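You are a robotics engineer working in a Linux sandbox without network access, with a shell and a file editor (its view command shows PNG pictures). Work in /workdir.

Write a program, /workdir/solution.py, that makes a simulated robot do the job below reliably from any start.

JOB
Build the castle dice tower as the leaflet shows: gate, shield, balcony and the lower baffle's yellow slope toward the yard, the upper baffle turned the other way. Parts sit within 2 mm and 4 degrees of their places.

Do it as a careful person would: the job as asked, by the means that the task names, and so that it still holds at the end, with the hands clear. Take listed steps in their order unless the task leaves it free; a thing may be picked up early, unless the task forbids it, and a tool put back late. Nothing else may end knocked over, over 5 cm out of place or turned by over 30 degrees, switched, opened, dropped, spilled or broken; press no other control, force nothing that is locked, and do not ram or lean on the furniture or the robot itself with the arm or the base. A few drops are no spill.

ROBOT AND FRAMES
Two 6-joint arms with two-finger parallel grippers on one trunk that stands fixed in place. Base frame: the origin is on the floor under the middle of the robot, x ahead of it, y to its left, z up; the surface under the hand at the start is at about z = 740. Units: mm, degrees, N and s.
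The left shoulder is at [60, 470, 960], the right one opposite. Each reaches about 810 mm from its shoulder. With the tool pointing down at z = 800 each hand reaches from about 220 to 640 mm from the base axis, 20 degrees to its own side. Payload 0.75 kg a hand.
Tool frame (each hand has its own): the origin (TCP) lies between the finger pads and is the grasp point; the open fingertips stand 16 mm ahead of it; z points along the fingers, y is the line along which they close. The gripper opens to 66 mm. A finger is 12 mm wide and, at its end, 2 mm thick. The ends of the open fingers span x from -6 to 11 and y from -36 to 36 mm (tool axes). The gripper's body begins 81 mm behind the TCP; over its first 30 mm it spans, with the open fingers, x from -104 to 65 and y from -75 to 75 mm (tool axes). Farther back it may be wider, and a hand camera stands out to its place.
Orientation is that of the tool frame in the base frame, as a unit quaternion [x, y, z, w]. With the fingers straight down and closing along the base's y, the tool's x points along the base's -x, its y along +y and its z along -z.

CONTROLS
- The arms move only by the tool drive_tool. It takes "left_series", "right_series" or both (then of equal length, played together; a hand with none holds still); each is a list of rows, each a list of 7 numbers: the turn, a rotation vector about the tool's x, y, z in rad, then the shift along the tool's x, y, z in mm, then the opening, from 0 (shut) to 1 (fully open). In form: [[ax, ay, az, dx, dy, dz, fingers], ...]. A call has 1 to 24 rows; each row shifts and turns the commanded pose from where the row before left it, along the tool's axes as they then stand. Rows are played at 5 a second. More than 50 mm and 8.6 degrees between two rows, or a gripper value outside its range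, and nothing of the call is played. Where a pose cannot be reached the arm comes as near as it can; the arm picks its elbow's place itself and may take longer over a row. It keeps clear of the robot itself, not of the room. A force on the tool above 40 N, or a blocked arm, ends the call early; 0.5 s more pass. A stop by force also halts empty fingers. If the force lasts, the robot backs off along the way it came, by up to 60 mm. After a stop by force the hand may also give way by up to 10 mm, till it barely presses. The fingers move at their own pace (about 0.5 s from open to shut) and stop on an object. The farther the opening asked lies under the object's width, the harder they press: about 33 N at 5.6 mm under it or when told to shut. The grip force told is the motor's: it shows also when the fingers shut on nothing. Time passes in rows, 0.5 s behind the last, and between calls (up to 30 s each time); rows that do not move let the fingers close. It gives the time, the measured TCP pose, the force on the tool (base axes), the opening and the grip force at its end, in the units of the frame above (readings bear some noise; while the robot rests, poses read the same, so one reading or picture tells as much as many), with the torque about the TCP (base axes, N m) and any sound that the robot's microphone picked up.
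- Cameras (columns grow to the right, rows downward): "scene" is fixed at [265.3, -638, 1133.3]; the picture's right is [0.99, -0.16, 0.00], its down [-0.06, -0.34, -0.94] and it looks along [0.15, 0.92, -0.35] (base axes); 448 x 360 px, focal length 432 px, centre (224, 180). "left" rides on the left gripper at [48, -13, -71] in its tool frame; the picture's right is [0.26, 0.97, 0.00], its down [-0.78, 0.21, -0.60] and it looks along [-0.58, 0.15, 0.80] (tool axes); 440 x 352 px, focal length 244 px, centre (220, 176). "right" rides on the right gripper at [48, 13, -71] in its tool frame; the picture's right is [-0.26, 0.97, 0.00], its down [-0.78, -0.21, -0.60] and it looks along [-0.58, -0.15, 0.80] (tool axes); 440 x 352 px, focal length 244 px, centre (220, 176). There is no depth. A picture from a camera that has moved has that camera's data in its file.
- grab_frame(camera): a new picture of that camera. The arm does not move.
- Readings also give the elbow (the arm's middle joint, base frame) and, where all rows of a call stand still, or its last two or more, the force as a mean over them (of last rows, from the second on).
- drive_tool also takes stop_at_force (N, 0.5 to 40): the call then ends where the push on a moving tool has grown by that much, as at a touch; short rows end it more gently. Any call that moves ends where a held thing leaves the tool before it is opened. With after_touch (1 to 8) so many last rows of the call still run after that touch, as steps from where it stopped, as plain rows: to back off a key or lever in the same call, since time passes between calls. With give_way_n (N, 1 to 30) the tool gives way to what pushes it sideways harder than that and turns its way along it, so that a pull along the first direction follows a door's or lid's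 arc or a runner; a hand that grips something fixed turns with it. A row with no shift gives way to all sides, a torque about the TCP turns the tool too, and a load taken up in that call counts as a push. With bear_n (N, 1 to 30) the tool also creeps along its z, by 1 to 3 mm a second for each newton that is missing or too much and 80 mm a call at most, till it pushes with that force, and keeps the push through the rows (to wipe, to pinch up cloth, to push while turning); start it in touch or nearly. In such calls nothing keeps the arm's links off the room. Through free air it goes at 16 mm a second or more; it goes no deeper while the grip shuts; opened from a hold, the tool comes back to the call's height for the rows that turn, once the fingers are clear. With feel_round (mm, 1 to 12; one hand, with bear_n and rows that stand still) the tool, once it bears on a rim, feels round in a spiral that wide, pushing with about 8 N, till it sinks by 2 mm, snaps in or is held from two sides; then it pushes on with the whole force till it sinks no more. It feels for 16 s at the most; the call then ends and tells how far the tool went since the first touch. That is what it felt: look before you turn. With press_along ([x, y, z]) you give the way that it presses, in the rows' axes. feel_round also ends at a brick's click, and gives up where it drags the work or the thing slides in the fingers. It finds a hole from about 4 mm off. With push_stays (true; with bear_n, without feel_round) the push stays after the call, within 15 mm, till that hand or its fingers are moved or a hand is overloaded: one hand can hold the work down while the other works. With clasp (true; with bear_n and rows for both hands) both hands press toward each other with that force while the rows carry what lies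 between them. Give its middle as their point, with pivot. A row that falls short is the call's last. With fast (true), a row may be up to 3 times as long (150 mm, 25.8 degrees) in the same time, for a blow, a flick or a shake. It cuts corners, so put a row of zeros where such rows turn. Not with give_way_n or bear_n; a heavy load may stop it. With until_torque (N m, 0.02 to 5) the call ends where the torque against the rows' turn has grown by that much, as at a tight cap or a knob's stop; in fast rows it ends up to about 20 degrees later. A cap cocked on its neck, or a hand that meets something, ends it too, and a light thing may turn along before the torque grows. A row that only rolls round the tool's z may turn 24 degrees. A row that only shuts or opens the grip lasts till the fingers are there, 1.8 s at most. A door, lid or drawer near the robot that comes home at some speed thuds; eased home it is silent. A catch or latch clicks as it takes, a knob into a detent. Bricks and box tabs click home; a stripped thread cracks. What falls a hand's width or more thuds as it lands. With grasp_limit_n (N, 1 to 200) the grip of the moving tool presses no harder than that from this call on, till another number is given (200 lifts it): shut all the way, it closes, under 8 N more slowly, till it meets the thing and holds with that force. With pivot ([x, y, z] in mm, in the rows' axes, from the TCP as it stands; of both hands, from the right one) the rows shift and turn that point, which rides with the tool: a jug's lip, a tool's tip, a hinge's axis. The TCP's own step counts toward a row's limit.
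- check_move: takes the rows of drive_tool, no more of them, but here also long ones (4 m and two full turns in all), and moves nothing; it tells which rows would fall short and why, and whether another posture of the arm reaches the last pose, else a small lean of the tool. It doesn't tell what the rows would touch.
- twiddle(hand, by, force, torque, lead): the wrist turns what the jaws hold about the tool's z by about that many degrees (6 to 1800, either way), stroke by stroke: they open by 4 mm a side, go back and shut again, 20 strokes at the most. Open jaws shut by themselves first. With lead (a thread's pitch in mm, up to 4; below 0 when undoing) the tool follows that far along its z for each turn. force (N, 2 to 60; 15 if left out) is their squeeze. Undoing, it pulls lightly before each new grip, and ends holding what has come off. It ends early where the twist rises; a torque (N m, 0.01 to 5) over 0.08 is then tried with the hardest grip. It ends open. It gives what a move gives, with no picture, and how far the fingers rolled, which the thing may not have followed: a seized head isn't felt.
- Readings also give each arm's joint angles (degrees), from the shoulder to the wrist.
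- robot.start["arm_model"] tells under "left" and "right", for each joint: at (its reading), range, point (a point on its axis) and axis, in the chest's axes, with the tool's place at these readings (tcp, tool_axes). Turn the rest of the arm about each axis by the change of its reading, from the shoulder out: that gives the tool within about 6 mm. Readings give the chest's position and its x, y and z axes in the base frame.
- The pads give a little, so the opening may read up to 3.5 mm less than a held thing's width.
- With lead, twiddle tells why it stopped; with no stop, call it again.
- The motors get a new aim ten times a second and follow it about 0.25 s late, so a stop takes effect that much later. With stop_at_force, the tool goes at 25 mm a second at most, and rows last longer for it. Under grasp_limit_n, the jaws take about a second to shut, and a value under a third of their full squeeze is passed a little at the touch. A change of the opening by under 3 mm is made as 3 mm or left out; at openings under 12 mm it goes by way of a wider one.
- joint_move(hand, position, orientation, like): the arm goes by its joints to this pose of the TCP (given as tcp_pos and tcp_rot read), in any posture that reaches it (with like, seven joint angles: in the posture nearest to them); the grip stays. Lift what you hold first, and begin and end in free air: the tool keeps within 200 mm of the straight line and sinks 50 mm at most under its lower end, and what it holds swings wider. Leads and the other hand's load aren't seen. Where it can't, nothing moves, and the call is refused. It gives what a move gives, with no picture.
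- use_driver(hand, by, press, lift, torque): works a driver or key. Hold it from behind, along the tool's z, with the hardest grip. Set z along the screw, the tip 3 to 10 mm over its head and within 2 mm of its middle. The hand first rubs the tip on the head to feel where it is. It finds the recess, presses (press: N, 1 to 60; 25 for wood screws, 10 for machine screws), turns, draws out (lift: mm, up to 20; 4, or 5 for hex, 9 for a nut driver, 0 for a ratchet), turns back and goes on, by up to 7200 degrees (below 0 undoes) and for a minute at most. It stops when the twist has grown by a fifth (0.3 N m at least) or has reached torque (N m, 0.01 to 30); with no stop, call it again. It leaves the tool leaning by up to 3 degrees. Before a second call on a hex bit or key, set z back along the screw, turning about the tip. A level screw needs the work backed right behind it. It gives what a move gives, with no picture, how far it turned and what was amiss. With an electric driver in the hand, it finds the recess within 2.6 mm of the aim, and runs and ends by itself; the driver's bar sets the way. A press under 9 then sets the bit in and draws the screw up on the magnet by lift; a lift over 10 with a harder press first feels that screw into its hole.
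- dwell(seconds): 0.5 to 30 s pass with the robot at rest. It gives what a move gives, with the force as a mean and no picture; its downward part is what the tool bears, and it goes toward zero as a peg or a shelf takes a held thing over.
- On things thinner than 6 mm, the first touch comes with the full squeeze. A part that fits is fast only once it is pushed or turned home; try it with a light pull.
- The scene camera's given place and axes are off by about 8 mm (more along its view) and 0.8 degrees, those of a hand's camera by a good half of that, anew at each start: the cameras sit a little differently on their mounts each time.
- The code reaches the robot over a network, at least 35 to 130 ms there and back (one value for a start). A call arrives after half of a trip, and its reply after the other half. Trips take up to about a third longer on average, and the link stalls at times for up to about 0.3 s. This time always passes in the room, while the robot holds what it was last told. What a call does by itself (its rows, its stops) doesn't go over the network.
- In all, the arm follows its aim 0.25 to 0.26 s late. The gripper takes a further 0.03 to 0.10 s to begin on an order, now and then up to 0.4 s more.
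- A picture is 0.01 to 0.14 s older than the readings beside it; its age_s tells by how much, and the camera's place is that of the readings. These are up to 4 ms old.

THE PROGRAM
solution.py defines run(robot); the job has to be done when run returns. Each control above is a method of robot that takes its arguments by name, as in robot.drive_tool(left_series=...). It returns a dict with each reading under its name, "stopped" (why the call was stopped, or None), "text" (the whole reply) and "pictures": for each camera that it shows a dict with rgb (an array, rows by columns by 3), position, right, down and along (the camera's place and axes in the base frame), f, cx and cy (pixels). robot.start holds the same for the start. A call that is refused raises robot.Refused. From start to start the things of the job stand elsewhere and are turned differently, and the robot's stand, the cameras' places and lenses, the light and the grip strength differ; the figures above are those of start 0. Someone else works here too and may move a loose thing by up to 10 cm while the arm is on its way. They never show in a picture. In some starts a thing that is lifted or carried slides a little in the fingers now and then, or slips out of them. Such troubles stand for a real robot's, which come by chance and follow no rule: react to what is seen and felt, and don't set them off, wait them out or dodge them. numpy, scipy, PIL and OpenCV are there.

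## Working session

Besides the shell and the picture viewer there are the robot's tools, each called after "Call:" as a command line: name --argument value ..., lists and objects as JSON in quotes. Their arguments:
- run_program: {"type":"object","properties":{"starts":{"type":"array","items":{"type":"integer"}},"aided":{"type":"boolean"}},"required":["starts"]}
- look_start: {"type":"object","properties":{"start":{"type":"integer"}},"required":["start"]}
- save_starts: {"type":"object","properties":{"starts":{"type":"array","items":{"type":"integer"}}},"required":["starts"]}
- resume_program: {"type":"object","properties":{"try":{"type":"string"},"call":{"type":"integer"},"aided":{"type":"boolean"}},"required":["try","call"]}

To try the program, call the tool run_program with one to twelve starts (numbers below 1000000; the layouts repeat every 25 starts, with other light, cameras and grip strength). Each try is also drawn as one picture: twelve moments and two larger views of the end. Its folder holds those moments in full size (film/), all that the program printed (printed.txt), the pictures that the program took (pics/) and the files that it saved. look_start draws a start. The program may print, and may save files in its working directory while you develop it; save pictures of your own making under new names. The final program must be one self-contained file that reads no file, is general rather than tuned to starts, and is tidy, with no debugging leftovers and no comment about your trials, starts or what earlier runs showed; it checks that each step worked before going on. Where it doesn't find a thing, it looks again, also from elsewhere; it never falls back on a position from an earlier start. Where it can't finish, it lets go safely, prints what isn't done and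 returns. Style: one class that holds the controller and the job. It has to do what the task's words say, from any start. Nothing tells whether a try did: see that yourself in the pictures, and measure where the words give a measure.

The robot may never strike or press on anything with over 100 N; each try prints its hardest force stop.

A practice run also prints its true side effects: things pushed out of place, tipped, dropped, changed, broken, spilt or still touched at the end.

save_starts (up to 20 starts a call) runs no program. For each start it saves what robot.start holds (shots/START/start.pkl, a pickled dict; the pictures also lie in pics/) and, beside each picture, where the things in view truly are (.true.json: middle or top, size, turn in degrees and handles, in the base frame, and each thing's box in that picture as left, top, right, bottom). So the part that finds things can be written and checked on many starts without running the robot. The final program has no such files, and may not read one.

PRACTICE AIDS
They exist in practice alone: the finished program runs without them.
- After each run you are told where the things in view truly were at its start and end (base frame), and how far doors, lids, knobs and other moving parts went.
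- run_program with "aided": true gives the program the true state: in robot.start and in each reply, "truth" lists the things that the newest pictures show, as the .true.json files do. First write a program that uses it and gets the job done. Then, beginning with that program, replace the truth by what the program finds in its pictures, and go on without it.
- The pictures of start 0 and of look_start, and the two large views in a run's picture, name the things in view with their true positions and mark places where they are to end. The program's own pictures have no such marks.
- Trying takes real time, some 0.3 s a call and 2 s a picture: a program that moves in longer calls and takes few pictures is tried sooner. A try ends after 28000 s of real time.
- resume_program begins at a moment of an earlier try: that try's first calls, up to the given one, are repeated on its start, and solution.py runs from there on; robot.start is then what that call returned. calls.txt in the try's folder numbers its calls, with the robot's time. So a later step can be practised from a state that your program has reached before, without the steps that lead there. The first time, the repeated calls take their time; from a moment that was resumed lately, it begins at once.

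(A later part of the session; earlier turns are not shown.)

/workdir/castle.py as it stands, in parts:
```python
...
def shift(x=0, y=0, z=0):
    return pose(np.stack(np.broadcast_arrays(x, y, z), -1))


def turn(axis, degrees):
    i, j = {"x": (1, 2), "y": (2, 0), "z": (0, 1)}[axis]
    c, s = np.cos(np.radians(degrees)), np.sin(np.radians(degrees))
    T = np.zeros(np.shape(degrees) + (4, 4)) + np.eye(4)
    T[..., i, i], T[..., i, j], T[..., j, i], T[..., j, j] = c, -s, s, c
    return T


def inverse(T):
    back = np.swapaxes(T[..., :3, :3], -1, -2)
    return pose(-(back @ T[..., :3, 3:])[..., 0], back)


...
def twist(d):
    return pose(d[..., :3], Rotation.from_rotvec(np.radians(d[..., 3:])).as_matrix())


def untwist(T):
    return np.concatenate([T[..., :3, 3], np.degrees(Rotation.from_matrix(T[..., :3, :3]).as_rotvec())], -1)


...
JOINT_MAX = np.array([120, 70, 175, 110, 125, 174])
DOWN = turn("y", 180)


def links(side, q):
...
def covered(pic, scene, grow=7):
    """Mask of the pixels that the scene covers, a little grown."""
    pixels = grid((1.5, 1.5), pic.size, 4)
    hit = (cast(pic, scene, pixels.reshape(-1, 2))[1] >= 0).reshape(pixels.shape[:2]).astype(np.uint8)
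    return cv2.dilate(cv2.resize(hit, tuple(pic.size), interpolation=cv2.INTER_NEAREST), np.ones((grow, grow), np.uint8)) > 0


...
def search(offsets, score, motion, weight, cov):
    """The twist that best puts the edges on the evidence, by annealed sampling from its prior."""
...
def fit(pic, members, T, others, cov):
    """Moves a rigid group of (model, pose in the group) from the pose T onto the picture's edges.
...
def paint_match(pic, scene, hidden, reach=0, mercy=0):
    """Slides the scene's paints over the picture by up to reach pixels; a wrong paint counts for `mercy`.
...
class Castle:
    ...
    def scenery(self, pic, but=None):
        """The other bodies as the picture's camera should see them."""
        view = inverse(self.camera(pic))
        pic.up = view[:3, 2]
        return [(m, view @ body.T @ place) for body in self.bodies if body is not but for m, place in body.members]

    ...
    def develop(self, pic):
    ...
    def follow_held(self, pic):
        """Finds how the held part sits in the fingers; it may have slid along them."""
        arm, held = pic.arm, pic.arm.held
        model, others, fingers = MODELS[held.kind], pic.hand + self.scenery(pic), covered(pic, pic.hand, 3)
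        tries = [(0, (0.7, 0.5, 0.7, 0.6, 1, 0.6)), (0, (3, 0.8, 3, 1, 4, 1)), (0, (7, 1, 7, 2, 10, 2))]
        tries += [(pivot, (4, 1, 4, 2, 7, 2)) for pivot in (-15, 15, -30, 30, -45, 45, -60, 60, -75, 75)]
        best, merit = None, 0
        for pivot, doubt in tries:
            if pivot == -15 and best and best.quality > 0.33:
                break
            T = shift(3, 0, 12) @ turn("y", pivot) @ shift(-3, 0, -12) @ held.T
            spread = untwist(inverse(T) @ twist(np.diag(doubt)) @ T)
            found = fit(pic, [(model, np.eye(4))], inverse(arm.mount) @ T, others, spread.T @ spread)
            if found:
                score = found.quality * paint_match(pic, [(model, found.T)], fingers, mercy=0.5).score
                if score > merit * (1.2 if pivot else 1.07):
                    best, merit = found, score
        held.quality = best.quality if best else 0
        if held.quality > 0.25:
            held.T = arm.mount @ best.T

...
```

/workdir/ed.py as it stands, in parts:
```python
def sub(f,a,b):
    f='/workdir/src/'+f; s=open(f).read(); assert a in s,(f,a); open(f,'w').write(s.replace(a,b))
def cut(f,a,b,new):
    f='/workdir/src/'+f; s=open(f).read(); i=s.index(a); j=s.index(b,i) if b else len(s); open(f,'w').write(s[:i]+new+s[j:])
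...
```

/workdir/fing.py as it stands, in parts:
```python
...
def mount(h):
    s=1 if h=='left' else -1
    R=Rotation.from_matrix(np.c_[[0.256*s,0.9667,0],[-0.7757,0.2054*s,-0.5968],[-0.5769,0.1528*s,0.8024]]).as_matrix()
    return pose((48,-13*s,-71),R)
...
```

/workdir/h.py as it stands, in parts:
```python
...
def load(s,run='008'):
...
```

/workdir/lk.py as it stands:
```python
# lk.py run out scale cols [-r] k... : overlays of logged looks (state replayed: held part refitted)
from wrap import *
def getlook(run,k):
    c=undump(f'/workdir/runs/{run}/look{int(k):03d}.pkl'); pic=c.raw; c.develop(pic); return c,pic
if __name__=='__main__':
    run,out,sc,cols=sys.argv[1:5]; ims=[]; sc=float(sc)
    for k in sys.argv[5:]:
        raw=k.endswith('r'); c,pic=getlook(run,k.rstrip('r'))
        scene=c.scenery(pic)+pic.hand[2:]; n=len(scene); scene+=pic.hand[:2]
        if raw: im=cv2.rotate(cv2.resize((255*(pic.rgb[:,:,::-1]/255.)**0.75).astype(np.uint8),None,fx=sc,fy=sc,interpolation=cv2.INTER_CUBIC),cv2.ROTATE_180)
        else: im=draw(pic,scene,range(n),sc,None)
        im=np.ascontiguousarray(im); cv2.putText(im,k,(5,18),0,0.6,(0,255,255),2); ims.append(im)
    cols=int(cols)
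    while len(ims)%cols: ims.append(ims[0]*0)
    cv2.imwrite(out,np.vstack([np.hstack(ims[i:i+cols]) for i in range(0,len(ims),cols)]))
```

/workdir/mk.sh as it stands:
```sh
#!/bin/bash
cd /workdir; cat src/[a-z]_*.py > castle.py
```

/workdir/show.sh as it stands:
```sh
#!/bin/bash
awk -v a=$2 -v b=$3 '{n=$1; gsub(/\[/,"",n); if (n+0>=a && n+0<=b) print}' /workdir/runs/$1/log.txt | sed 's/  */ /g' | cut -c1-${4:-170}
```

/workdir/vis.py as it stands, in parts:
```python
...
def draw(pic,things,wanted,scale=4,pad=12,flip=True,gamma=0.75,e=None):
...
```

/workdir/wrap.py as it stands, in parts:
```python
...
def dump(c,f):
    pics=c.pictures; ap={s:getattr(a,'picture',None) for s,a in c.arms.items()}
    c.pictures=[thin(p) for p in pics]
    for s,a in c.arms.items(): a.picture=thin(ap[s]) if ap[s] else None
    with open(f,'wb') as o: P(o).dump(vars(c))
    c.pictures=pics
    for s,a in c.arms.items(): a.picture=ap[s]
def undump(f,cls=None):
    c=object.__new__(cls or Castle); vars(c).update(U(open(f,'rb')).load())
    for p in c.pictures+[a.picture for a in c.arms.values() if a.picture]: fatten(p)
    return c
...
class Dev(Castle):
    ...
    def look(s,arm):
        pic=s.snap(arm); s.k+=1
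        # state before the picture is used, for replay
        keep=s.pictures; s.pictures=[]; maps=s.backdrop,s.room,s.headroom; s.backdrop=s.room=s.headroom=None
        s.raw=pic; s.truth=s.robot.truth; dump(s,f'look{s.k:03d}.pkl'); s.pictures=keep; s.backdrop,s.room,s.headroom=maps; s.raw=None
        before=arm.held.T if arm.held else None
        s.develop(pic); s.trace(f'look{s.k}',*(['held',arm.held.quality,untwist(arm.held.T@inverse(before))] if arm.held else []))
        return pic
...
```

```bash
cd /workdir && sed -n 300,580p src/g_job.py; cat t35.py
```

```text
        self.forget(body)
        arm.held = Bag(kind=body.kind, T=twist(off) @ grip.held, gap=arm.gap, grip=grip)

    def take(self, arm, body, grip):
        self.grasp(arm, body, grip)
        self.withdraw(arm)
        self.look(arm)
        if arm.held.quality < 0.2:
            raise Trouble(f"the {body.kind} doesn't lie in the fingers as it should")

    def withdraw(self, arm):
        """Takes the hand out from among the parts: a held part straight up, empty fingers back along their length."""
        self.glide(arm, shift(z=LIFT) @ self.tool(arm) if arm.held else self.tool(arm) @ shift(z=-BACK_OFF))
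        if arm.held and self.clearance(arm, arm.q[None], arm.gap, self.obstacles(), arm.held)[0] < 0:
            self.glide(arm, shift(z=15) @ self.tool(arm))
        arm.engaged = False

    def let_go(self, arm, T, doubt):
        """Leaves the held part, expected at the pose T, and backs off."""
        held, arm.held = arm.held, None
        body = self.add_body(held.kind, T, doubt)
        self.set_fingers(arm, held.grip.opening)
        self.withdraw(arm)
        return body

    def holds(self, arm):
        """The present grip, allowing for all, part or none of the way the part has turned in it; the table does the rest."""
        held, pads = arm.held, shift(3, 0, 12)
        turned = untwist(inverse(pads) @ held.T @ inverse(held.grip.held) @ pads) * [0, 0, 0, 1, 1, 0]
        return [Bag(**vars(held.grip) | dict(held=pads @ twist(-share * turned) @ inverse(pads) @ held.T, cost=share * norm(turned)))
                for share in (0, 0.25, 0.5, 1) if share * norm(turned) < 25]

    def leave(self, arm):
        """Lets go of a part that rests on the table and looks where it is."""
        T, doubt = self.tool(arm) @ arm.held.T, [8, 8, 4, 4, 4, 20] if arm.held.kind == "yard" else 4
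        rest = nearest_rest(arm.held.kind, T)
        spot = T @ inverse(rest)
        self.sight(arm, self.let_go(arm, shift(*spot[:2, 3], TABLE_Z) @ turn("z", heading(spot)) @ rest, ON_TABLE * doubt))

    def somewhere(self, arm):
        """A pose on the table in which the held part can be left."""
        kind, obstacles = arm.held.kind, self.obstacles()
        spots, costs = self.free_spots(kind, obstacles)
        for rest in RESTS[kind]:
            move = self.plan_move(kind, [(arm, grip) for grip in self.holds(arm)], spots @ rest, costs, obstacles)
            if move:
                return move[2]
        raise Trouble(f"no room to put the {kind} down")

    def put_down(self, arm, T):
        def tool(rise):
            tools = shift(z=rise) @ T @ inverse(np.array([grip.held for grip in self.holds(arm)]))
            return next((tool for tool in tools if self.can_take(arm, tool[None], arm.gap, [])), tools[-1])

        self.travel(arm, tool(LIFT))
        self.update(self.look(arm))
        if any(distance_to(m, apply(inverse(place) @ T, SKINS[arm.held.kind])).min() < 5 for m, place in self.obstacles()):
            raise Trouble(f"the spot for the {arm.held.kind} has been taken")
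        arm.engaged = True
        self.glide(arm, tool(6))
        self.settle(arm, tool(6), arm.held.T, np.array([2, 2, 2.5, 1, 1, 1.5]), 2)
        self.glide(arm, shift(z=-7.5) @ tool(6), 3, False)
        self.leave(arm)

    def slide_yard(self, slide):
        arm = slide.arm
        self.note(f"sliding the yard with the {arm.side} hand")
        self.grasp(arm, self.tower, slide.grip)
        tools = slide.poses[1:len(slide.tools)] @ inverse(arm.held.T)
        stations = readings_for(arm.side, shift(z=4) @ tools, arm.errors)
        if not self.hints and within_limits(stations).all():
            stations = [arm.q, *stations]
            self.follow(arm, np.vstack([np.linspace(a, b, int(2.5 * self.steps_between(arm, a, b)) + 2)[1:]
                                        for a, b in zip(stations, stations[1:])]), False)
            self.glide(arm, tools[-1], 4, False)
        self.leave(arm)

    def move(self, body, arm, grip, T):
        self.note(f"moving the {body.kind} with the {arm.side} hand")
        self.take(arm, body, grip)
        self.put_down(arm, T)

    def lookout(self, arm, tool):
        """A tool pose near the given one from which the tower's top shows best past the held part."""
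        pic, best = Bag(**vars(arm.picture)), (np.inf, shift(z=LIFT) @ tool)
        obstacles, tower = self.obstacles(), self.tower
        for x, y, z in itertools.product((-40, -20, 0, 30), (-45, 0, 45), (22, 45)):
            T = shift(z=z) @ tool @ shift(x, y)
            if self.can_take(arm, T[None], arm.gap, obstacles, arm.held):
                view = inverse(T @ arm.mount) @ tower.T
                pic.up, count = view[:3, 2], len(tower.members)
                e = outline(pic, [(m, view @ place) for m, place in tower.members] + pic.hand, range(max(0, count - 2), count))
                motion = edge_motion(pic, e, inverse(T @ arm.mount) @ tool @ arm.held.T)
                doubt = np.linalg.inv((motion.T * e.weight / 8) @ motion + np.diag([0.1, 0.1, 0.5, 4, 4, 0.3]))
                best = min(best, (np.trace(doubt[:3, :3]) + (x * x + y * y + z * z) / 300 ** 2, T), key=lambda option: option[0])
        return best[1]

    def tool_for(self, arm, place, rise=0):
        return self.tower.T @ shift(z=rise) @ place @ inverse(arm.held.T)

    def standoff(self, place, T):
        """How high the highest corner of a part at T stands over its place on the tower."""
        miss = untwist(inverse(self.tower.T @ place) @ T)
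        self.trace("standoff", miss)
        return miss[2] + 0.5 * np.abs(miss[3:5]).sum()

    def approach(self, arm, place):
        """Brings the held part just over a place and looks at both once more."""
        for _ in range(3):
            self.glide(arm, self.tool_for(arm, place, 9))
            self.sight(arm, self.tower)
            if norm(untwist(inverse(self.tool(arm)) @ self.tool_for(arm, place, 9)) * [1, 1, 0.6, 1.5, 1.5, 1.5]) < 5:
                return

    def lead_in(self, arm, place):
        """Dips one corner of the tilted part past its mate and leans it there, which lines up the other corners."""
        way = LEAD_IN[arm.held.kind]
        side = np.sign(apply(inverse(self.tower.T @ place), SHOULDERS[arm.side]) * way.corner)
        corner = shift(*side * way.corner)
        tilted = corner @ turn("y", side[0] * way.tilt[0]) @ turn("x", -side[1] * way.tilt[1]) @ inverse(corner)
        clear, lean = (place @ shift(*way.at + side * offset) @ tilted for offset in (way.clear, way.lean))
        self.approach(arm, clear)
        self.settle(arm, self.tool_for(arm, clear, 8), arm.held.T @ corner, np.array([1.1, 1.1, 3, 1.2, 1.2, 1]), 4)
        for target, free in ((clear, True), (lean, False)):
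            self.glide(arm, self.tool_for(arm, target), 3, free)
            self.settle(arm, self.tool_for(arm, target), arm.held.T @ corner, np.array([1.4, 1.4, 1.3, 1.5, 1.5, 1.5]), 3, free)
        level = place @ shift(*np.multiply(way.at, [1, 1, 0]) + side * way.level)
        self.glide(arm, self.tool_for(arm, level, way.at[2] - 4), 1.5, False)

    def slide_down(self, arm, place):
        """Lets the gate, once it is over the ramp, down along the ramp's back onto the courtyard."""
        self.glide(arm, self.tool_for(arm, place @ shift(y=0.5), 13), 2, False)
        self.sight(arm, self.tower)
        if self.standoff(place, self.tool(arm) @ arm.held.T) < 22:
            place = place @ shift(y=-0.8)
            self.glide(arm, self.tool_for(arm, place, 8), 3, False)
            self.settle(arm, self.tool_for(arm, place, 8), arm.held.T, np.array([1.2, 0.8, 3, 1.2, 1.2, 1]), 3, False)
            self.glide(arm, self.tool_for(arm, place, -1.5), 1.5, False)

    def slip_on(self, arm, place):
        """Aims the turret closely and lowers it by the shoulder alone, which is the steadiest way."""
        self.approach(arm, place @ shift(z=6))
        self.settle(arm, self.tool_for(arm, place, 11), arm.held.T, np.array([0.5, 0.5, 2, 2, 2, 20]), 10)
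        angle = np.degrees(13 / norm(self.tool(arm)[:2, 3] - SHOULDERS[arm.side][:2]))
        self.follow(arm, arm.q + np.linspace(0, 1, 7)[1:, None] * [0, angle, 0, 0, 0, 0], False)

    def seat(self, arm, place):
        """Lowers the held part into its place; gives whether it went in."""
        kind = arm.held.kind
        over = 21 if kind == "gate" else 2
        self.travel(arm, self.lookout(arm, self.tool_for(arm, place, over)))
        self.sight(arm, self.tower)
        arm.engaged = True
        for _ in range(6):
            if norm(untwist(arm.held.T @ inverse(arm.held.grip.held))[3:]) > 16:
                break
            self.glide(arm, self.tool_for(arm, place, over + 17))
            (self.slip_on if kind == "turret" else self.lead_in)(arm, place)
            self.loosen(self.tower, ON_TABLE * 1.5)
            if kind == "gate":
                self.slide_down(arm, place)
            if 2.5 < self.standoff(place, self.tool(arm) @ arm.held.T) < 8:
                self.glide(arm, self.tool_for(arm, place, -2.5), 1.5, False)
            self.sight(arm, self.tower)
            self.trace("TRY", kind)
            if self.standoff(place, self.tool(arm) @ arm.held.T) < PROUD[kind]:
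                return True
        return False

    def build_on(self, body, arm, grip, place):
        self.note(f"putting the {body.kind} on with the {arm.side} hand")
        self.take(arm, body, grip)
        tower = self.tower
        if not self.seat(arm, place):
            if len(tower.members) > 1:
                self.recover()
                _, below = tower.members.pop()
                self.check_seat(arm, self.add_body(STEPS[body.step - 1][0], tower.T @ below, ON_TOWER), below, (90, -90))
            raise Trouble(f"the {body.kind} doesn't go in")
        body = self.let_go(arm, tower.T @ place, ON_TOWER)
        self.loosen(tower, ON_TABLE * 1.5)
        self.check_seat(arm, body, place, (None, 90, -90))

    def check_seat(self, arm, body, place, sides):
        """Counts a part in with the tower once it is seen in its place, from above (None) or from a side."""
        tower = self.tower
        for side in sides:
            if side:
                arm, T = self.vantage(tower.T @ place @ turn("z", side) @ shift(z=10), 0.75)
                self.set_fingers(arm, 66)
                self.travel(arm, T)
                self.reset(body, tower.T @ place, ON_TOWER)
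            pic = self.look(arm)
            verdicts = {self.observe(pic, tower), self.observe(pic, body)}
            miss = untwist(inverse(tower.T @ place) @ body.T)
            self.trace("placed", *verdicts, miss)
            if verdicts == {"found"} and norm(miss[:2]) < 2.5 and self.standoff(place, body.T) < 3.5:
                self.forget(body)
                tower.members.append((MODELS[body.kind], place @ twist(np.clip(miss, -0.5, 0.5) * [1, 1, 0, 0, 0, 1])))
                return
        raise Trouble(f"the {body.kind} doesn't sit right")

    # ------------------------------------------------------------ the job

    def trace(self, *values):
        pass

    def begin(self):
        for arm in self.arms.values():
            self.take_aim(arm)
        self.survey()

    def done(self):
        return any(len(body.members) > len(STEPS) for body in self.bodies)

    def recover(self):
        """Brings both hands into a known state, empty and clear of the parts."""
        for arm in self.arms.values():
            if arm.aim is None:
                self.take_aim(arm)
            if arm.held and self.slipped(arm):
                self.hints.append((self.tool(arm) @ arm.held.T)[:3, 3])
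                self.fallen |= {arm.held.kind} - {"yard"}
                arm.held = None
            if not arm.held and arm.opening == 0:
                self.set_fingers(arm, 24 if arm.gap < 12 else 66)
            if arm.held and arm.held.kind == "yard":
                self.leave(arm)
            if arm.engaged:
                self.withdraw(arm)
            if arm.held:
                self.put_down(arm, self.somewhere(arm))

    def can_go_on(self):
        return "yard" not in self.missing() and not self.tower.lost and bool(self.loose(STEPS[len(self.tower.members) - 1][0]))

    def advance(self):
        self.recover()
        if self.doubtful():
            self.peek(self.doubtful()[0])
        elif self.hints and not self.all_there() or not self.can_go_on():
            self.look_again()
        else:
            self.hints = []
            self.next_action()()

    def attempt(self, action):
        try:
            action()
            return True
        except (Trouble, self.robot.Refused, ValueError, cv2.error) as trouble:
            self.note(str(trouble))
            return False

    def work(self):
        troubles = 0
        for _ in range(80):
            if self.done() or troubles >= 20:
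                break
            troubles += not self.attempt(self.advance if self.backdrop is not None else self.begin)
        self.finish()

    def finish(self):
        if not any(self.attempt(self.recover) for _ in range(3)):
            self.note("a hand isn't clear")
        for arm in self.arms.values():
            self.attempt(lambda: self.park(arm))
        built = max([len(body.members) - 1 for body in self.bodies], default=0)
        print("Not done: " + ", ".join(kind for kind, _ in STEPS[built:]) if built < len(STEPS) else "The tower is built.")


def run(robot):
    Castle(robot).work()
# follow_held under synthetic slides
from wrap import *
from lk import getlook
import re
rng=np.random.default_rng(1); cases=[]
for f in sorted(glob.glob('runs/02[79]_start*/log.txt')):
    for l in open(f):
        m=re.search(r'\] look(\d+) held ([\d.]+)',l)
        if m and float(m[2])>0.3: cases.append((f.split('/')[1],int(m[1])))
cases=[cases[i] for i in rng.permutation(len(cases))[:300]][int(sys.argv[1])::2]; res={}; t1=0
for run,k in cases:
    c,pic=getlook(run,k); h=pic.arm.held; T=h.T; q0=h.quality; pic.hand=pic.hand[:2]
    z=rng.uniform(0,18); a=rng.normal(0,0.5*z); h.T=shift(3+rng.normal(0,0.1*z),0,12-z)@turn('y',a)@shift(-3,0,-12)@T
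    t0=time.time(); c.follow_held(pic); t1+=time.time()-t0; e=untwist(inverse(T)@h.T); ok=norm(e[:3])<1.5 and norm(e[3:5])<2.5
    res.setdefault(h.kind,[]).append(ok)
    if not ok and len(sys.argv)>2: print(run,k,h.kind,'z%.0f a%.0f'%(z,a),'%.2f>%.2f'%(q0,h.quality),e.round(1))
print({k:f'{sum(v)}/{len(v)}' for k,v in sorted(res.items())},'%.2fs'%(t1/len(cases)))
```

```bash
cd /workdir && cat lk.py wrap.py drive.py ed.py sm.sh | head -220; nproc
```

```text
# lk.py run out scale cols [-r] k... : overlays of logged looks (state replayed: held part refitted)
from wrap import *
def getlook(run,k):
    c=undump(f'/workdir/runs/{run}/look{int(k):03d}.pkl'); pic=c.raw; c.develop(pic); return c,pic
if __name__=='__main__':
    run,out,sc,cols=sys.argv[1:5]; ims=[]; sc=float(sc)
    for k in sys.argv[5:]:
        raw=k.endswith('r'); c,pic=getlook(run,k.rstrip('r'))
        scene=c.scenery(pic)+pic.hand[2:]; n=len(scene); scene+=pic.hand[:2]
        if raw: im=cv2.rotate(cv2.resize((255*(pic.rgb[:,:,::-1]/255.)**0.75).astype(np.uint8),None,fx=sc,fy=sc,interpolation=cv2.INTER_CUBIC),cv2.ROTATE_180)
        else: im=draw(pic,scene,range(n),sc,None)
        im=np.ascontiguousarray(im); cv2.putText(im,k,(5,18),0,0.6,(0,255,255),2); ims.append(im)
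    cols=int(cols)
    while len(ims)%cols: ims.append(ims[0]*0)
    cv2.imwrite(out,np.vstack([np.hstack(ims[i:i+cols]) for i in range(0,len(ims),cols)]))
# development wrapper: logs, checkpoints, resume
import os,sys,pickle,time,json,traceback,copyreg,io
os.environ['OMP_NUM_THREADS']=os.environ['OPENBLAS_NUM_THREADS']='1'
from h import *
ALL={**MODELS,**{('f',k):v for k,v in FINGERS.items()}}
class P(pickle.Pickler):
    def persistent_id(s,o):
        for k,v in ALL.items():
            if o is v: return k
        if isinstance(o,(Rob,io.IOBase)): return 'x'
class U(pickle.Unpickler):
    def persistent_load(s,k): return ALL.get(k)
def thin(pic):
    d={k:v for k,v in vars(pic).items() if k not in('rgb','tint','odds')}; return Bag(**d)
def fatten(pic):
    vars(pic).update(vars(make_picture(pic.shot,pic.arm.table))); return pic
def dump(c,f):
    pics=c.pictures; ap={s:getattr(a,'picture',None) for s,a in c.arms.items()}
    c.pictures=[thin(p) for p in pics]
    for s,a in c.arms.items(): a.picture=thin(ap[s]) if ap[s] else None
    with open(f,'wb') as o: P(o).dump(vars(c))
    c.pictures=pics
    for s,a in c.arms.items(): a.picture=ap[s]
def undump(f,cls=None):
    c=object.__new__(cls or Castle); vars(c).update(U(open(f,'rb')).load())
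    for p in c.pictures+[a.picture for a in c.arms.values() if a.picture]: fatten(p)
    return c
class Rob:
    def __init__(s,r,n=0): s.r=r; s.n=n; s.start=r.start; s.Refused=r.Refused; s.truth=None; s.drop=0; s.last=r.start
    def __getattr__(s,k):
        f=getattr(s.r,k)
        def g(**a):
            s.n+=1
            if k=='drive_tool' and s.drop:
                rows=list(a.values())[0]
                if len(rows)>6:
                    i=np.random.randint(0,len(rows)-5)
                    for r in rows[i:i+3]: r[6]=min(1,(s.drop+5)/66)
                    s.drop=0
            o=f(**a)
            if k=='grab_frame': s.truth=o.get('truth')
            else: s.last=o
            return o
        return g
def F(v): return ' '.join(str(np.round(x,2)) if not isinstance(x,str) else x for x in v)
class Dev(Castle):
    def trace(s,*v): print(f'  [{s.robot.n} {s.clock:.0f}s]',F(v),file=s.log,flush=True)
    def note(s,t): print(f'[{s.robot.n} {s.clock:.0f}s {time.time()-s.t0:.0f}r]',t,file=s.log,flush=True)
    def look(s,arm):
        pic=s.snap(arm); s.k+=1
        # state before the picture is used, for replay
        keep=s.pictures; s.pictures=[]; maps=s.backdrop,s.room,s.headroom; s.backdrop=s.room=s.headroom=None
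        s.raw=pic; s.truth=s.robot.truth; dump(s,f'look{s.k:03d}.pkl'); s.pictures=keep; s.backdrop,s.room,s.headroom=maps; s.raw=None
        before=arm.held.T if arm.held else None
        s.develop(pic); s.trace(f'look{s.k}',*(['held',arm.held.quality,untwist(arm.held.T@inverse(before))] if arm.held else []))
        return pic
    def observe(s,pic,body):
        m=s.measure(pic,body)
        if m.verdict=='found': s.absorb(m)
        if s.k and (getattr(s,'focus',None)==body.slot or m.verdict=='absent' or m.verdict=='found' and (getattr(s,'focus',None) is None or np.abs(m.offset[:3]).max()>3)):
            s.trace('    ',body.kind,m.verdict,*([m.fit.quality,m.match.score/max(1,m.match.visible),int(m.fit.length),m.offset] if getattr(m,'fit',None) else []))
        return m.verdict
    def sight(s,arm,body):
        s.focus=body.slot
        try: return super().sight(arm,body)
        finally: s.focus=None
    def settle(s,arm,T,point,slack,tries,free=True):
        n=s.robot.n; e0=untwist(inverse(T@point)@s.tool(arm)@point); r=super().settle(arm,T,point,slack,tries,free)
        s.trace('  settle',s.robot.n-n,e0,'>',untwist(inverse(T@point)@s.tool(arm)@point),r); return r
    def seat(s,arm,place):
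        for i in range(s.repeat):
            super().seat(arm,place); s.withdraw(arm)
        return super().seat(arm,place)
    def take(s,arm,body,grip):
        super().take(arm,body,grip)
        s.drops=getattr(s,'drops',[])
        if s.drops.count(body.kind)<1 and np.random.rand()<s.cfg.get('drop',{}).get(body.kind,0):
            s.drops.append(body.kind); s.robot.drop=arm.gap; s.note('DROP')
    def advance(s):
        dump(s,f'ck{s.robot.n:04d}.pkl'); super().advance()
def run(robot):
    cfg=json.load(open('/workdir/cfg.json')); rob=Rob(robot); t0=time.time()
    if robot.start['clock']>0.5:
        c=undump(cfg['resume'],Dev); rob.n=int(cfg['resume'][-8:-4]); c.robot=rob; c.read(robot.start); c.resumed=True
    else: c=Dev(rob); c.k=0; c.resumed=False; c.room=None
    c.log=open('log.txt','w'); c.t0=t0; c.cfg=cfg; np.random.seed(os.getpid()); c.repeat=cfg.get('repeat',0)
    try: exec(open('/workdir/drive.py').read(),{**globals(),'c':c,'cfg':cfg})
    except Exception: traceback.print_exc(file=c.log); print(traceback.format_exc()[-300:])
    dump(c,f'ck{rob.n:04d}.pkl'); c.note('end'); print('calls',rob.n,'real %.0f'%(time.time()-t0),'members',[len(b.members) for b in c.bodies if b.kind=='yard'])
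if not c.resumed: c.begin()
c.note('found '+' '.join(f"{b.kind}({b.T[0,3]:.0f},{b.T[1,3]:.0f},{heading(b.T):.0f};{b.lead:.0f})" for b in c.bodies))
tr=0
for i in range(cfg['actions']):
    if c.done(): break
    try: c.advance()
    except Trouble as t:
        c.note('TROUBLE '+str(t)); tr+=1+3*('t find' in str(t))
        if tr>=cfg.get('troubles',3): break
def sub(f,a,b):
    f='/workdir/src/'+f; s=open(f).read(); assert a in s,(f,a); open(f,'w').write(s.replace(a,b))
def cut(f,a,b,new):
    f='/workdir/src/'+f; s=open(f).read(); i=s.index(a); j=s.index(b,i) if b else len(s); open(f,'w').write(s[:i]+new+s[j:])
D,E,M,G,K,B='d_vis.py','e_est.py','f_move.py','g_job.py','c_kin.py','b_shapes.py'
#!/bin/bash
# summary of runs: sm.sh 017
for d in /workdir/runs/$1_start*; do echo "== $d"; grep -v "^  \|found" $d/log.txt | sed 's/ with the / /; s/ hand$//; s/putting the /+/; s/moving the /mv /; s/: stopped in row \([0-9]*\).*/ r\1/; s/ on / /' | awk '{printf "%s | ", $0} END {print ""}' | sed 's/\[\([0-9]*\) [0-9]*s [0-9]*r\]/\1/g' | cut -c1-1500; done
2
```

```bash
cd /workdir && cat > t36.py <<'E'
# candidates of follow_held under synthetic slides
from wrap import *
from lk import getlook
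import re
rng=np.random.default_rng(1); cases=[]
for f in sorted(glob.glob('runs/02[79]_start*/log.txt')):
    for l in open(f):
        m=re.search(r'\] look(\d+) held ([\d.]+)',l)
        if m and float(m[2])>0.3: cases.append((f.split('/')[1],int(m[1])))
cases=[cases[i] for i in rng.permutation(len(cases))[:400]][int(sys.argv[1])::2]; out=[]
for run,k in cases:
    c,pic=getlook(run,k); arm=pic.arm; h=arm.held; T0=h.T; pic.hand=pic.hand[:2]
    z=rng.uniform(0,20); a=rng.normal(0,0.5*z); hT=shift(3+rng.normal(0,0.1*z),0,12-z)@turn('y',a)@shift(-3,0,-12)@T0
    model, others, fingers = MODELS[h.kind], pic.hand + c.scenery(pic), covered(pic, pic.hand, 3)
    tries = [(0, (0.7, 0.5, 0.7, 0.6, 1, 0.6)), (0, (3, 0.8, 3, 1, 4, 1)), (0, (7, 1, 7, 2, 10, 2))]
    tries+=[(s,(1.5,0.6,3,0.8,2+s/3,0.8)) for s in (5,10,15,20)]
    cand=[]
    for s,doubt in tries:
        T=shift(z=s)@hT
        spread = untwist(inverse(T) @ shift(3,0,12)@twist(np.diag(doubt))@shift(-3,0,-12) @ T)
        found = fit(pic, [(model, np.eye(4))], inverse(arm.mount) @ T, others, spread.T @ spread)
        if found:
            m5=paint_match(pic, [(model, found.T)], fingers, mercy=0.5); m0=paint_match(pic, [(model, found.T)], fingers, mercy=0)
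            e=untwist(inverse(T0)@arm.mount@found.T)
            cand.append(dict(s=s,q=found.quality,L=found.length,s5=m5.score,s0=m0.score,v=m5.visible,e=e,d=untwist(shift(-3,0,-12)@arm.mount@found.T@inverse(hT)@shift(3,0,12))))
        else: cand.append(None)
    out.append((run,k,h.kind,z,a,h.quality,cand))
pickle.dump(out,open(f'tmp/t36_{sys.argv[1]}.pkl','wb'))
E
(python t36.py 0 & python t36.py 1; wait); echo done
```

```text
done
```

```bash
cd /workdir && cat > t37.py <<'E'
import pickle,numpy as np
D=pickle.load(open('tmp/t36_0.pkl','rb'))+pickle.load(open('tmp/t36_1.pkl','rb'))
n=np.linalg.norm
ok=lambda c:n(c['e'][:3])<1.5 and n(c['e'][3:5])<2.5
def ev(name,f,sel=range(7),margin=1.07):
    res={}
    for run,k,kind,z,a,q,cand in D:
        best,merit=None,-1e9
        for i in sel:
            c=cand[i]
            if c and f(c)>merit+abs(merit)*(margin-1): best,merit=c,f(c)
        res.setdefault(kind,[]).append(bool(best and ok(best)))
    print('%-22s'%name,{k:f'{sum(v)}/{len(v)}' for k,v in sorted(res.items())})
ev('oracle',lambda c:1+ok(c))
ev('old',lambda c:c['q']*c['s5'],range(3))
ev('q*s5',lambda c:c['q']*c['s5'])
ev('q*s0',lambda c:c['q']*c['s0'])
ev('q',lambda c:c['q'])
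ev('qL',lambda c:c['q']*c['L'])
ev('(q-.15)L',lambda c:(c['q']-.15)*c['L'])
ev('(q-.2)L',lambda c:(c['q']-.2)*c['L'])
ev('(q-.15)s5',lambda c:(c['q']-.15)*c['s5'])
ev('q2 s5',lambda c:c['q']**2*c['s5'])
ev('q3 s5',lambda c:c['q']**3*c['s5'])
ev('q2 s5 r',lambda c:c['q']**2*c['s5']*c['s5']/c['v'])
ev('q2 s5 no2',lambda c:c['q']**2*c['s5'],[0,1,3,4,5,6])
E
python t37.py
```

```text
oracle                 {'baffle': '89/91', 'balcony': '46/46', 'crown': '51/51', 'gate': '53/53', 'ramp': '46/51', 'shield': '48/48', 'turret': '59/60'}
old                    {'baffle': '84/91', 'balcony': '44/46', 'crown': '51/51', 'gate': '49/53', 'ramp': '39/51', 'shield': '46/48', 'turret': '40/60'}
q*s5                   {'baffle': '88/91', 'balcony': '46/46', 'crown': '51/51', 'gate': '53/53', 'ramp': '43/51', 'shield': '47/48', 'turret': '53/60'}
q*s0                   {'baffle': '88/91', 'balcony': '46/46', 'crown': '51/51', 'gate': '53/53', 'ramp': '44/51', 'shield': '47/48', 'turret': '53/60'}
q                      {'baffle': '88/91', 'balcony': '46/46', 'crown': '50/51', 'gate': '53/53', 'ramp': '44/51', 'shield': '47/48', 'turret': '53/60'}
qL                     {'baffle': '88/91', 'balcony': '46/46', 'crown': '50/51', 'gate': '53/53', 'ramp': '42/51', 'shield': '47/48', 'turret': '53/60'}
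(q-.15)L               {'baffle': '88/91', 'balcony': '46/46', 'crown': '50/51', 'gate': '53/53', 'ramp': '44/51', 'shield': '47/48', 'turret': '54/60'}
(q-.2)L                {'baffle': '88/91', 'balcony': '46/46', 'crown': '49/51', 'gate': '53/53', 'ramp': '44/51', 'shield': '47/48', 'turret': '56/60'}
(q-.15)s5              {'baffle': '88/91', 'balcony': '46/46', 'crown': '50/51', 'gate': '53/53', 'ramp': '44/51', 'shield': '47/48', 'turret': '54/60'}
q2 s5                  {'baffle': '88/91', 'balcony': '46/46', 'crown': '49/51', 'gate': '53/53', 'ramp': '45/51', 'shield': '47/48', 'turret': '55/60'}
q3 s5                  {'baffle': '88/91', 'balcony': '46/46', 'crown': '49/51', 'gate': '53/53', 'ramp': '45/51', 'shield': '47/48', 'turret': '56/60'}
q2 s5 r                {'baffle': '88/91', 'balcony': '46/46', 'crown': '50/51', 'gate': '53/53', 'ramp': '45/51', 'shield': '47/48', 'turret': '56/60'}
q2 s5 no2              {'baffle': '89/91', 'balcony': '46/46', 'crown': '50/51', 'gate': '53/53', 'ramp': '44/51', 'shield': '47/48', 'turret': '54/60'}
```

```bash
cd /workdir && cat >> t37.py <<'E'
f=lambda c:c['q']**2*c['s5']
for run,k,kind,z,a,q,cand in D:
    best,merit=None,-1e9
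    for c in cand:
        if c and f(c)>merit+abs(merit)*0.07: best,merit=c,f(c)
    if not(best and ok(best)): print(run,k,kind,'z%.0f a%.0f q%.2f'%(z,a,q),*(['>%.2f'%best['q'],best['e'].round(1),best['d'].round(0)] if best else []))
E
python t37.py | tail -n +14
```

```text
027_start25 36 baffle z8 a8 q0.41 >0.38 [ 0.1 -0.8 -0.2  4.6 -0.3  0.2] [-1.  0.  8. -0. -3. -0.]
029_start54 15 ramp z11 a14 q0.53 >0.58 [ 0.   0.1 -0.5 -2.7 -0.1  0.1] [ -3.   0.  12.   0. -11.  -0.]
027_start27 83 turret z19 a-19 q0.44 >0.45 [ 0.3 -0.   2.   0.6  1.6  0.1] [ 9. -0. 15.  1. 17. -0.]
029_start55 77 crown z17 a8 q0.37 >0.39 [ 0.4  1.  -1.3  1.7 -1.  -0.3] [-3. -0. 18.  1. -9.  0.]
027_start32 35 baffle z20 a-18 q0.48 >0.43 [ 0.  -1.7 -2.1 -4.2  0.5 -0.4] [ 6. -0. 21.  0. 14.  0.]
027_start30 72 turret z9 a0 q0.44 >0.44 [-0.   0.3  1.9 -0.3  0.1  0. ] [ 2.  0.  7.  0. -0.  0.]
029_start56 61 shield z13 a-3 q0.34 >0.35 [ 0.4 -0.9  1.8  0.4  0.2 -0.1] [ 0. -1. 11. -0.  3. -0.]
027_start25 24 ramp z13 a2 q0.56 >0.54 [-0.9 -1.  -1.3 -0.4 -0.  -0.3] [-0. -1. 14. -0. -2.  0.]
027_start32 17 ramp z6 a5 q0.51 >0.54 [-0.2 -0.1 -0.7 -5.   0.3  0.1] [-1.  0.  8. -0. -0. -0.]
029_start53 99 turret z2 a1 q0.33 >0.37 [-0.2  0.4 -1.8  2.  -0.6 -0.2] [-0. -0.  4. -1.  1. -0.]
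027_start30 17 ramp z20 a-18 q0.53 >0.51 [ 0.6 -1.8 -2.  -0.8 -0.3  0.3] [ 6.  1. 20. -0. 17. -0.]
027_start28 35 baffle z18 a3 q0.41 >0.44 [ 0.7  1.4 -0.2  0.2 -0.3 -1.7] [-3. -0. 19.  1. -3.  1.]
027_start27 12 crown z13 a-4 q0.35 >0.36 [ 0.5 -1.4  0.9 -0.8  0.7  0.8] [ 2.  1. 11. -1.  3. -0.]
029_start55 27 ramp z3 a-1 q0.48 >0.39 [-0.  -1.1 -1.2 -0.4 -0.4  0.1] [-1. -0.  5. -0.  0. -0.]
029_start55 86 turret z16 a8 q0.43 >0.43 [ 0.1  2.   0.3  2.6 -0.4 -0. ] [-1. -0. 17.  0. -6. -0.]
029_start53 15 ramp z16 a4 q0.42 >0.44 [-0.3 -0.8  0.9 -3.6  0.1  0. ] [-3.  0. 16. -0. -1.  0.]
029_start54 92 turret z6 a-4 q0.46 >0.47 [-0.3  0.4  1.6 -0.5 -0.6  0. ] [ 1. -0.  5. -0.  4. -0.]
```

```bash
cd /workdir && cp -r src tmp/src_ctx6 && python - <<'E'
from ed import *
cut(M,'        tries = [(0, (0.7, 0.5','        held.quality = best','''        tries = [(0, 0, (0.7, 0.5, 0.7, 0.6, 1, 0.6)), (0, 0, (3, 0.8, 3, 1, 4, 1)), (0, 0, (7, 1, 7, 2, 10, 2))]
        tries += [(slide, 0, (1.5, 0.6, 3, 0.8, 2 + slide / 3, 0.8)) for slide in (5, 10, 15, 20)]
        tries += [(0, pivot, (4, 1, 4, 2, 7, 2)) for pivot in (-15, 15, -30, 30, -45, 45, -60, 60, -75, 75)]
        best, merit = None, 0
        for slide, pivot, doubt in tries:
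            if pivot == -15 and best and best.quality > 0.33:
                break
            T = PADS @ shift(z=slide) @ turn("y", pivot) @ inverse(PADS) @ held.T
            spread = untwist(inverse(T) @ PADS @ twist(np.diag(doubt)) @ inverse(PADS) @ T)
            found = fit(pic, [(model, np.eye(4))], inverse(arm.mount) @ T, others, spread.T @ spread)
            if found:
                score = found.quality ** 2 * paint_match(pic, [(model, found.T)], fingers, mercy=0.5).score
                if score > merit * (1.35 if pivot else 1.13):
                    best, merit = found, score
''')
sub(K,'DOWN = turn("y", 180)\n','DOWN = turn("y", 180)\nPADS = shift(3, 0, 12)  # where the fingers touch a part, in the tool frame\n')
sub(G,'''        held, pads = arm.held, shift(3, 0, 12)
        turned = untwist(inverse(pads) @ held.T @ inverse(held.grip.held) @ pads) * [0, 0, 0, 1, 1, 0]
        return [Bag(**vars(held.grip) | dict(held=pads @ twist(-share * turned) @ inverse(pads) @ held.T,''','''        held = arm.held
        turned = untwist(inverse(PADS) @ held.T @ inverse(held.grip.held) @ PADS) * [0, 0, 0, 1, 1, 0]
        return [Bag(**vars(held.grip) | dict(held=PADS @ twist(-share * turned) @ inverse(PADS) @ held.T,''')
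E
./mk.sh; (python t35.py 0 & python t35.py 1; wait); python lk.py 029_start55 tmp/o.png 1.5 3 16 17 18; ./show.sh 029_start55 90 135 | head -50
```

```text
{'baffle': '31/31', 'balcony': '19/19', 'crown': '16/17', 'gate': '16/16', 'ramp': '23/23', 'shield': '22/22', 'turret': '21/22'} 0.48s
{'baffle': '32/32', 'balcony': '20/20', 'crown': '16/17', 'gate': '22/22', 'ramp': '18/20', 'shield': '16/16', 'turret': '20/23'} 0.48s
 [91 174s] look16 held 0.53 [ 0.56 -0.03 -0.67 0.05 -0.47 -0.05]
 [94 179s] look17 held 0.37 [-0.69 0.58 3.23 -0.75 15.5 -0.65]
 [94 179s] yard found 0.52 0.96 2410 [ 0.07 -0.4 -0.23 -0.31 0.16 0.02]
 [97 183s] look18 held 0.33 [-4.06 -0.85 8.14 0.5 0.27 0.59]
 [97 183s] yard absent 0.24 0.61 2332 [ 0.73 -1.16 0.94 -1.71 -0.03 -0.56]
[97 183s 259r] TROUBLE the yard isn't where it was
 [100 190s] look19 held 0.52 [ 1.69 0.49 6.75 0.3 -5.94 -0.08]
 [100 190s] baffle found 0.42 0.96 1271 [ 0.27 0.37 -0.45 0.15 -0.19 -0.16]
 [101 192s] settle 0 [ 1.65 -0.96 0.11 -0.09 -0.1 0.09] > [ 1.65 -0.96 0.11 -0.09 -0.1 0.09] 0.97
 [105 198s] look20
 [105 198s] ramp found 0.55 0.96 554 [-0.11 0.65 1.87 -0.23 -0.09 0.06]
 [108 203s] look21
 [108 203s] shield found 0.49 0.92 846 [ 0.3 0.65 0.64 0.14 0.09 -0.34]
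 [108 203s] turret found 0.45 0.83 145 [-0.25 -0.18 -0.18 -0.23 -0.09 1.22]
 [108 203s] balcony found 0.51 0.91 500 [ 0.18 -0.24 0.3 -0.39 -0.22 -0.09]
 [108 203s] guess yard [0. 0. 1.] 180.0 0.85 0.53
[108 203s 289r] putting the ramp on with the left hand
 [111 208s] look22
 [111 208s] ramp found 0.56 0.97 619 [-0.12 0.87 1.94 -0.15 -0.03 0.05]
 [112 209s] settle 0 [-0.49 0.18 -0.55 -0.17 0.04 0.01] > [-0.49 0.18 -0.55 -0.17 0.04 0.01] 0.34
 [113 212s] settle 0 [ 0.34 0.04 0.15 -0.15 0.13 0. ] > [ 0.34 0.04 0.15 -0.15 0.13 0. ] 0.27
 [114 212s] look23
 [114 212s] ramp found 0.58 0.96 704 [-0.2 0.63 0.84 -0.13 -0.17 -0.03]
 [117 215s] look24 held 0.58 [ 0.33 0.14 -0.31 0.11 -0.14 0.08]
 [120 222s] look25 held 0.46 [ 0.79 -0.38 -1.3 -0.06 0.05 -0.06]
 [120 222s] yard found 0.5 0.97 2339 [ 0.68 0.04 -0.14 -0.25 0.04 0.05]
 [123 225s] look26 held 0.43 [ 0.23 -0.07 -0.49 -0.04 -0.02 0.16]
 [123 225s] yard found 0.5 0.94 2593 [ 0.01 0.33 -0.01 -0.12 -0.06 0.03]
 [126 229s] settle 3 [ 0.06 -0.55 -3.29 -0.26 -0.33 -0.04] > [ 0.17 -0.06 -0.7 -0.09 -0.33 -0.03] 0.4
 [128 232s] settle 1 [-0.38 -0.64 1.19 -0.29 0.01 0.13] > [-0.44 0.61 -0.01 0.19 0.2 0.24] 0.59
 [130 235s] settle 1 [-1. 1.51 -0.12 0.44 0.28 -0.13] > [-0.47 0.32 0.3 0.12 0.12 -0.07] 0.48
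 [131 238s] standoff [ 1.3 -0.89 2.46 0.26 0.25 -0.34]
 [133 240s] look27 held 0.48 [-0.14 0.01 0.23 0.23 -0.37 0.25]
 [133 240s] yard found 0.44 0.96 2946 [ 0.65 -1.55 -0.24 -0.02 0.17 -0.48]
 [133 240s] TRY ramp
 [133 240s] standoff [-0.52 1.26 2.27 -0.11 0.29 -0.01]
```

View /workdir/tmp/o.png

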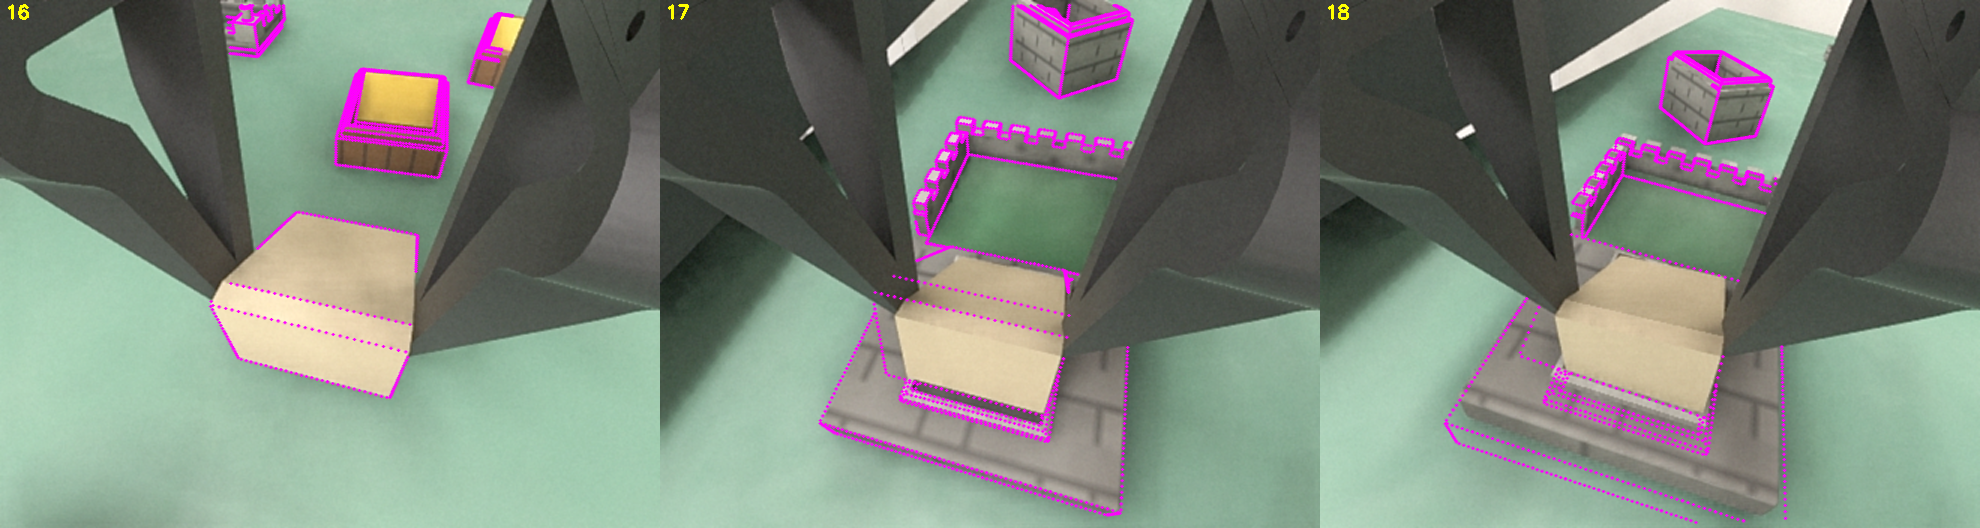

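```bash
cd /workdir && cat > t38.py <<'E'
from wrap import *
from lk import getlook
run,k=sys.argv[1],int(sys.argv[2])
c=undump(f'/workdir/runs/{run}/look{k:03d}.pkl'); hT=c.raw.arm.held.T; pic=c.raw; c.develop(pic); arm=pic.arm; h=arm.held; pic.hand=pic.hand[:2]
model, others, fingers = MODELS[h.kind], pic.hand + c.scenery(pic), covered(pic, pic.hand, 3)
tries = [(0, (0.7, 0.5, 0.7, 0.6, 1, 0.6)), (0, (3, 0.8, 3, 1, 4, 1)), (0, (7, 1, 7, 2, 10, 2))]
tries+=[(s,(1.5,0.6,3,0.8,2+s/3,0.8)) for s in (5,10,15,20,25)]
ims=[]
for s,doubt in tries:
    T=shift(z=s)@hT
    spread = untwist(inverse(T) @ PADS@twist(np.diag(doubt))@inverse(PADS) @ T)
    found = fit(pic, [(model, np.eye(4))], inverse(arm.mount) @ T, others, spread.T @ spread)
    if found:
        m5=paint_match(pic, [(model, found.T)], fingers, mercy=0.5); m0=paint_match(pic, [(model, found.T)], fingers, mercy=0)
        print(s,'q%.2f L%.0f s5 %.0f s0 %.0f v%.0f'%(found.quality,found.length,m5.score,m0.score,m0.visible),untwist(inverse(PADS)@arm.mount@found.T@inverse(hT)@PADS).round(1))
        ims.append(draw(pic,[(model,found.T)]+others,[0],1,None))
while len(ims)%4: ims.append(ims[0]*0)
cv2.imwrite('tmp/o.png',np.vstack([np.hstack(ims[i:i+4]) for i in range(0,len(ims),4)]))
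E
python t38.py 029_start55 17
```

```text
0 q0.09 L597 s5 6253 s0 5450 v10911 [-0.4  0.1  0.4  0.4  1.   0.2]
0 q0.24 L614 s5 8380 s0 7415 v11559 [4.1 0.8 1.  0.5 4.  0.1]
0 q0.37 L577 s5 9276 s0 8490 v10155 [ 2.4  0.7  2.  -0.7 15.5 -0.7]
5 q0.27 L602 s5 9511 s0 8482 v10605 [ 4.   0.6  7.1  0.1  8.8 -0.1]
10 q0.37 L584 s5 8961 s0 8447 v9551 [ 0.5  0.  11.3  0.   9.1 -0.2]
15 q0.37 L586 s5 8821 s0 8440 v9263 [-0.5 -0.4 17.   0.3  4.9  0. ]
20 q0.36 L590 s5 8725 s0 8380 v9149 [-0.9 -0.4 20.1  0.2  2.3 -0.1]
25 q0.32 L617 s5 8357 s0 8042 v8751 [-1.6 -0.6 25.6  0.4 -2.8  0. ]
```

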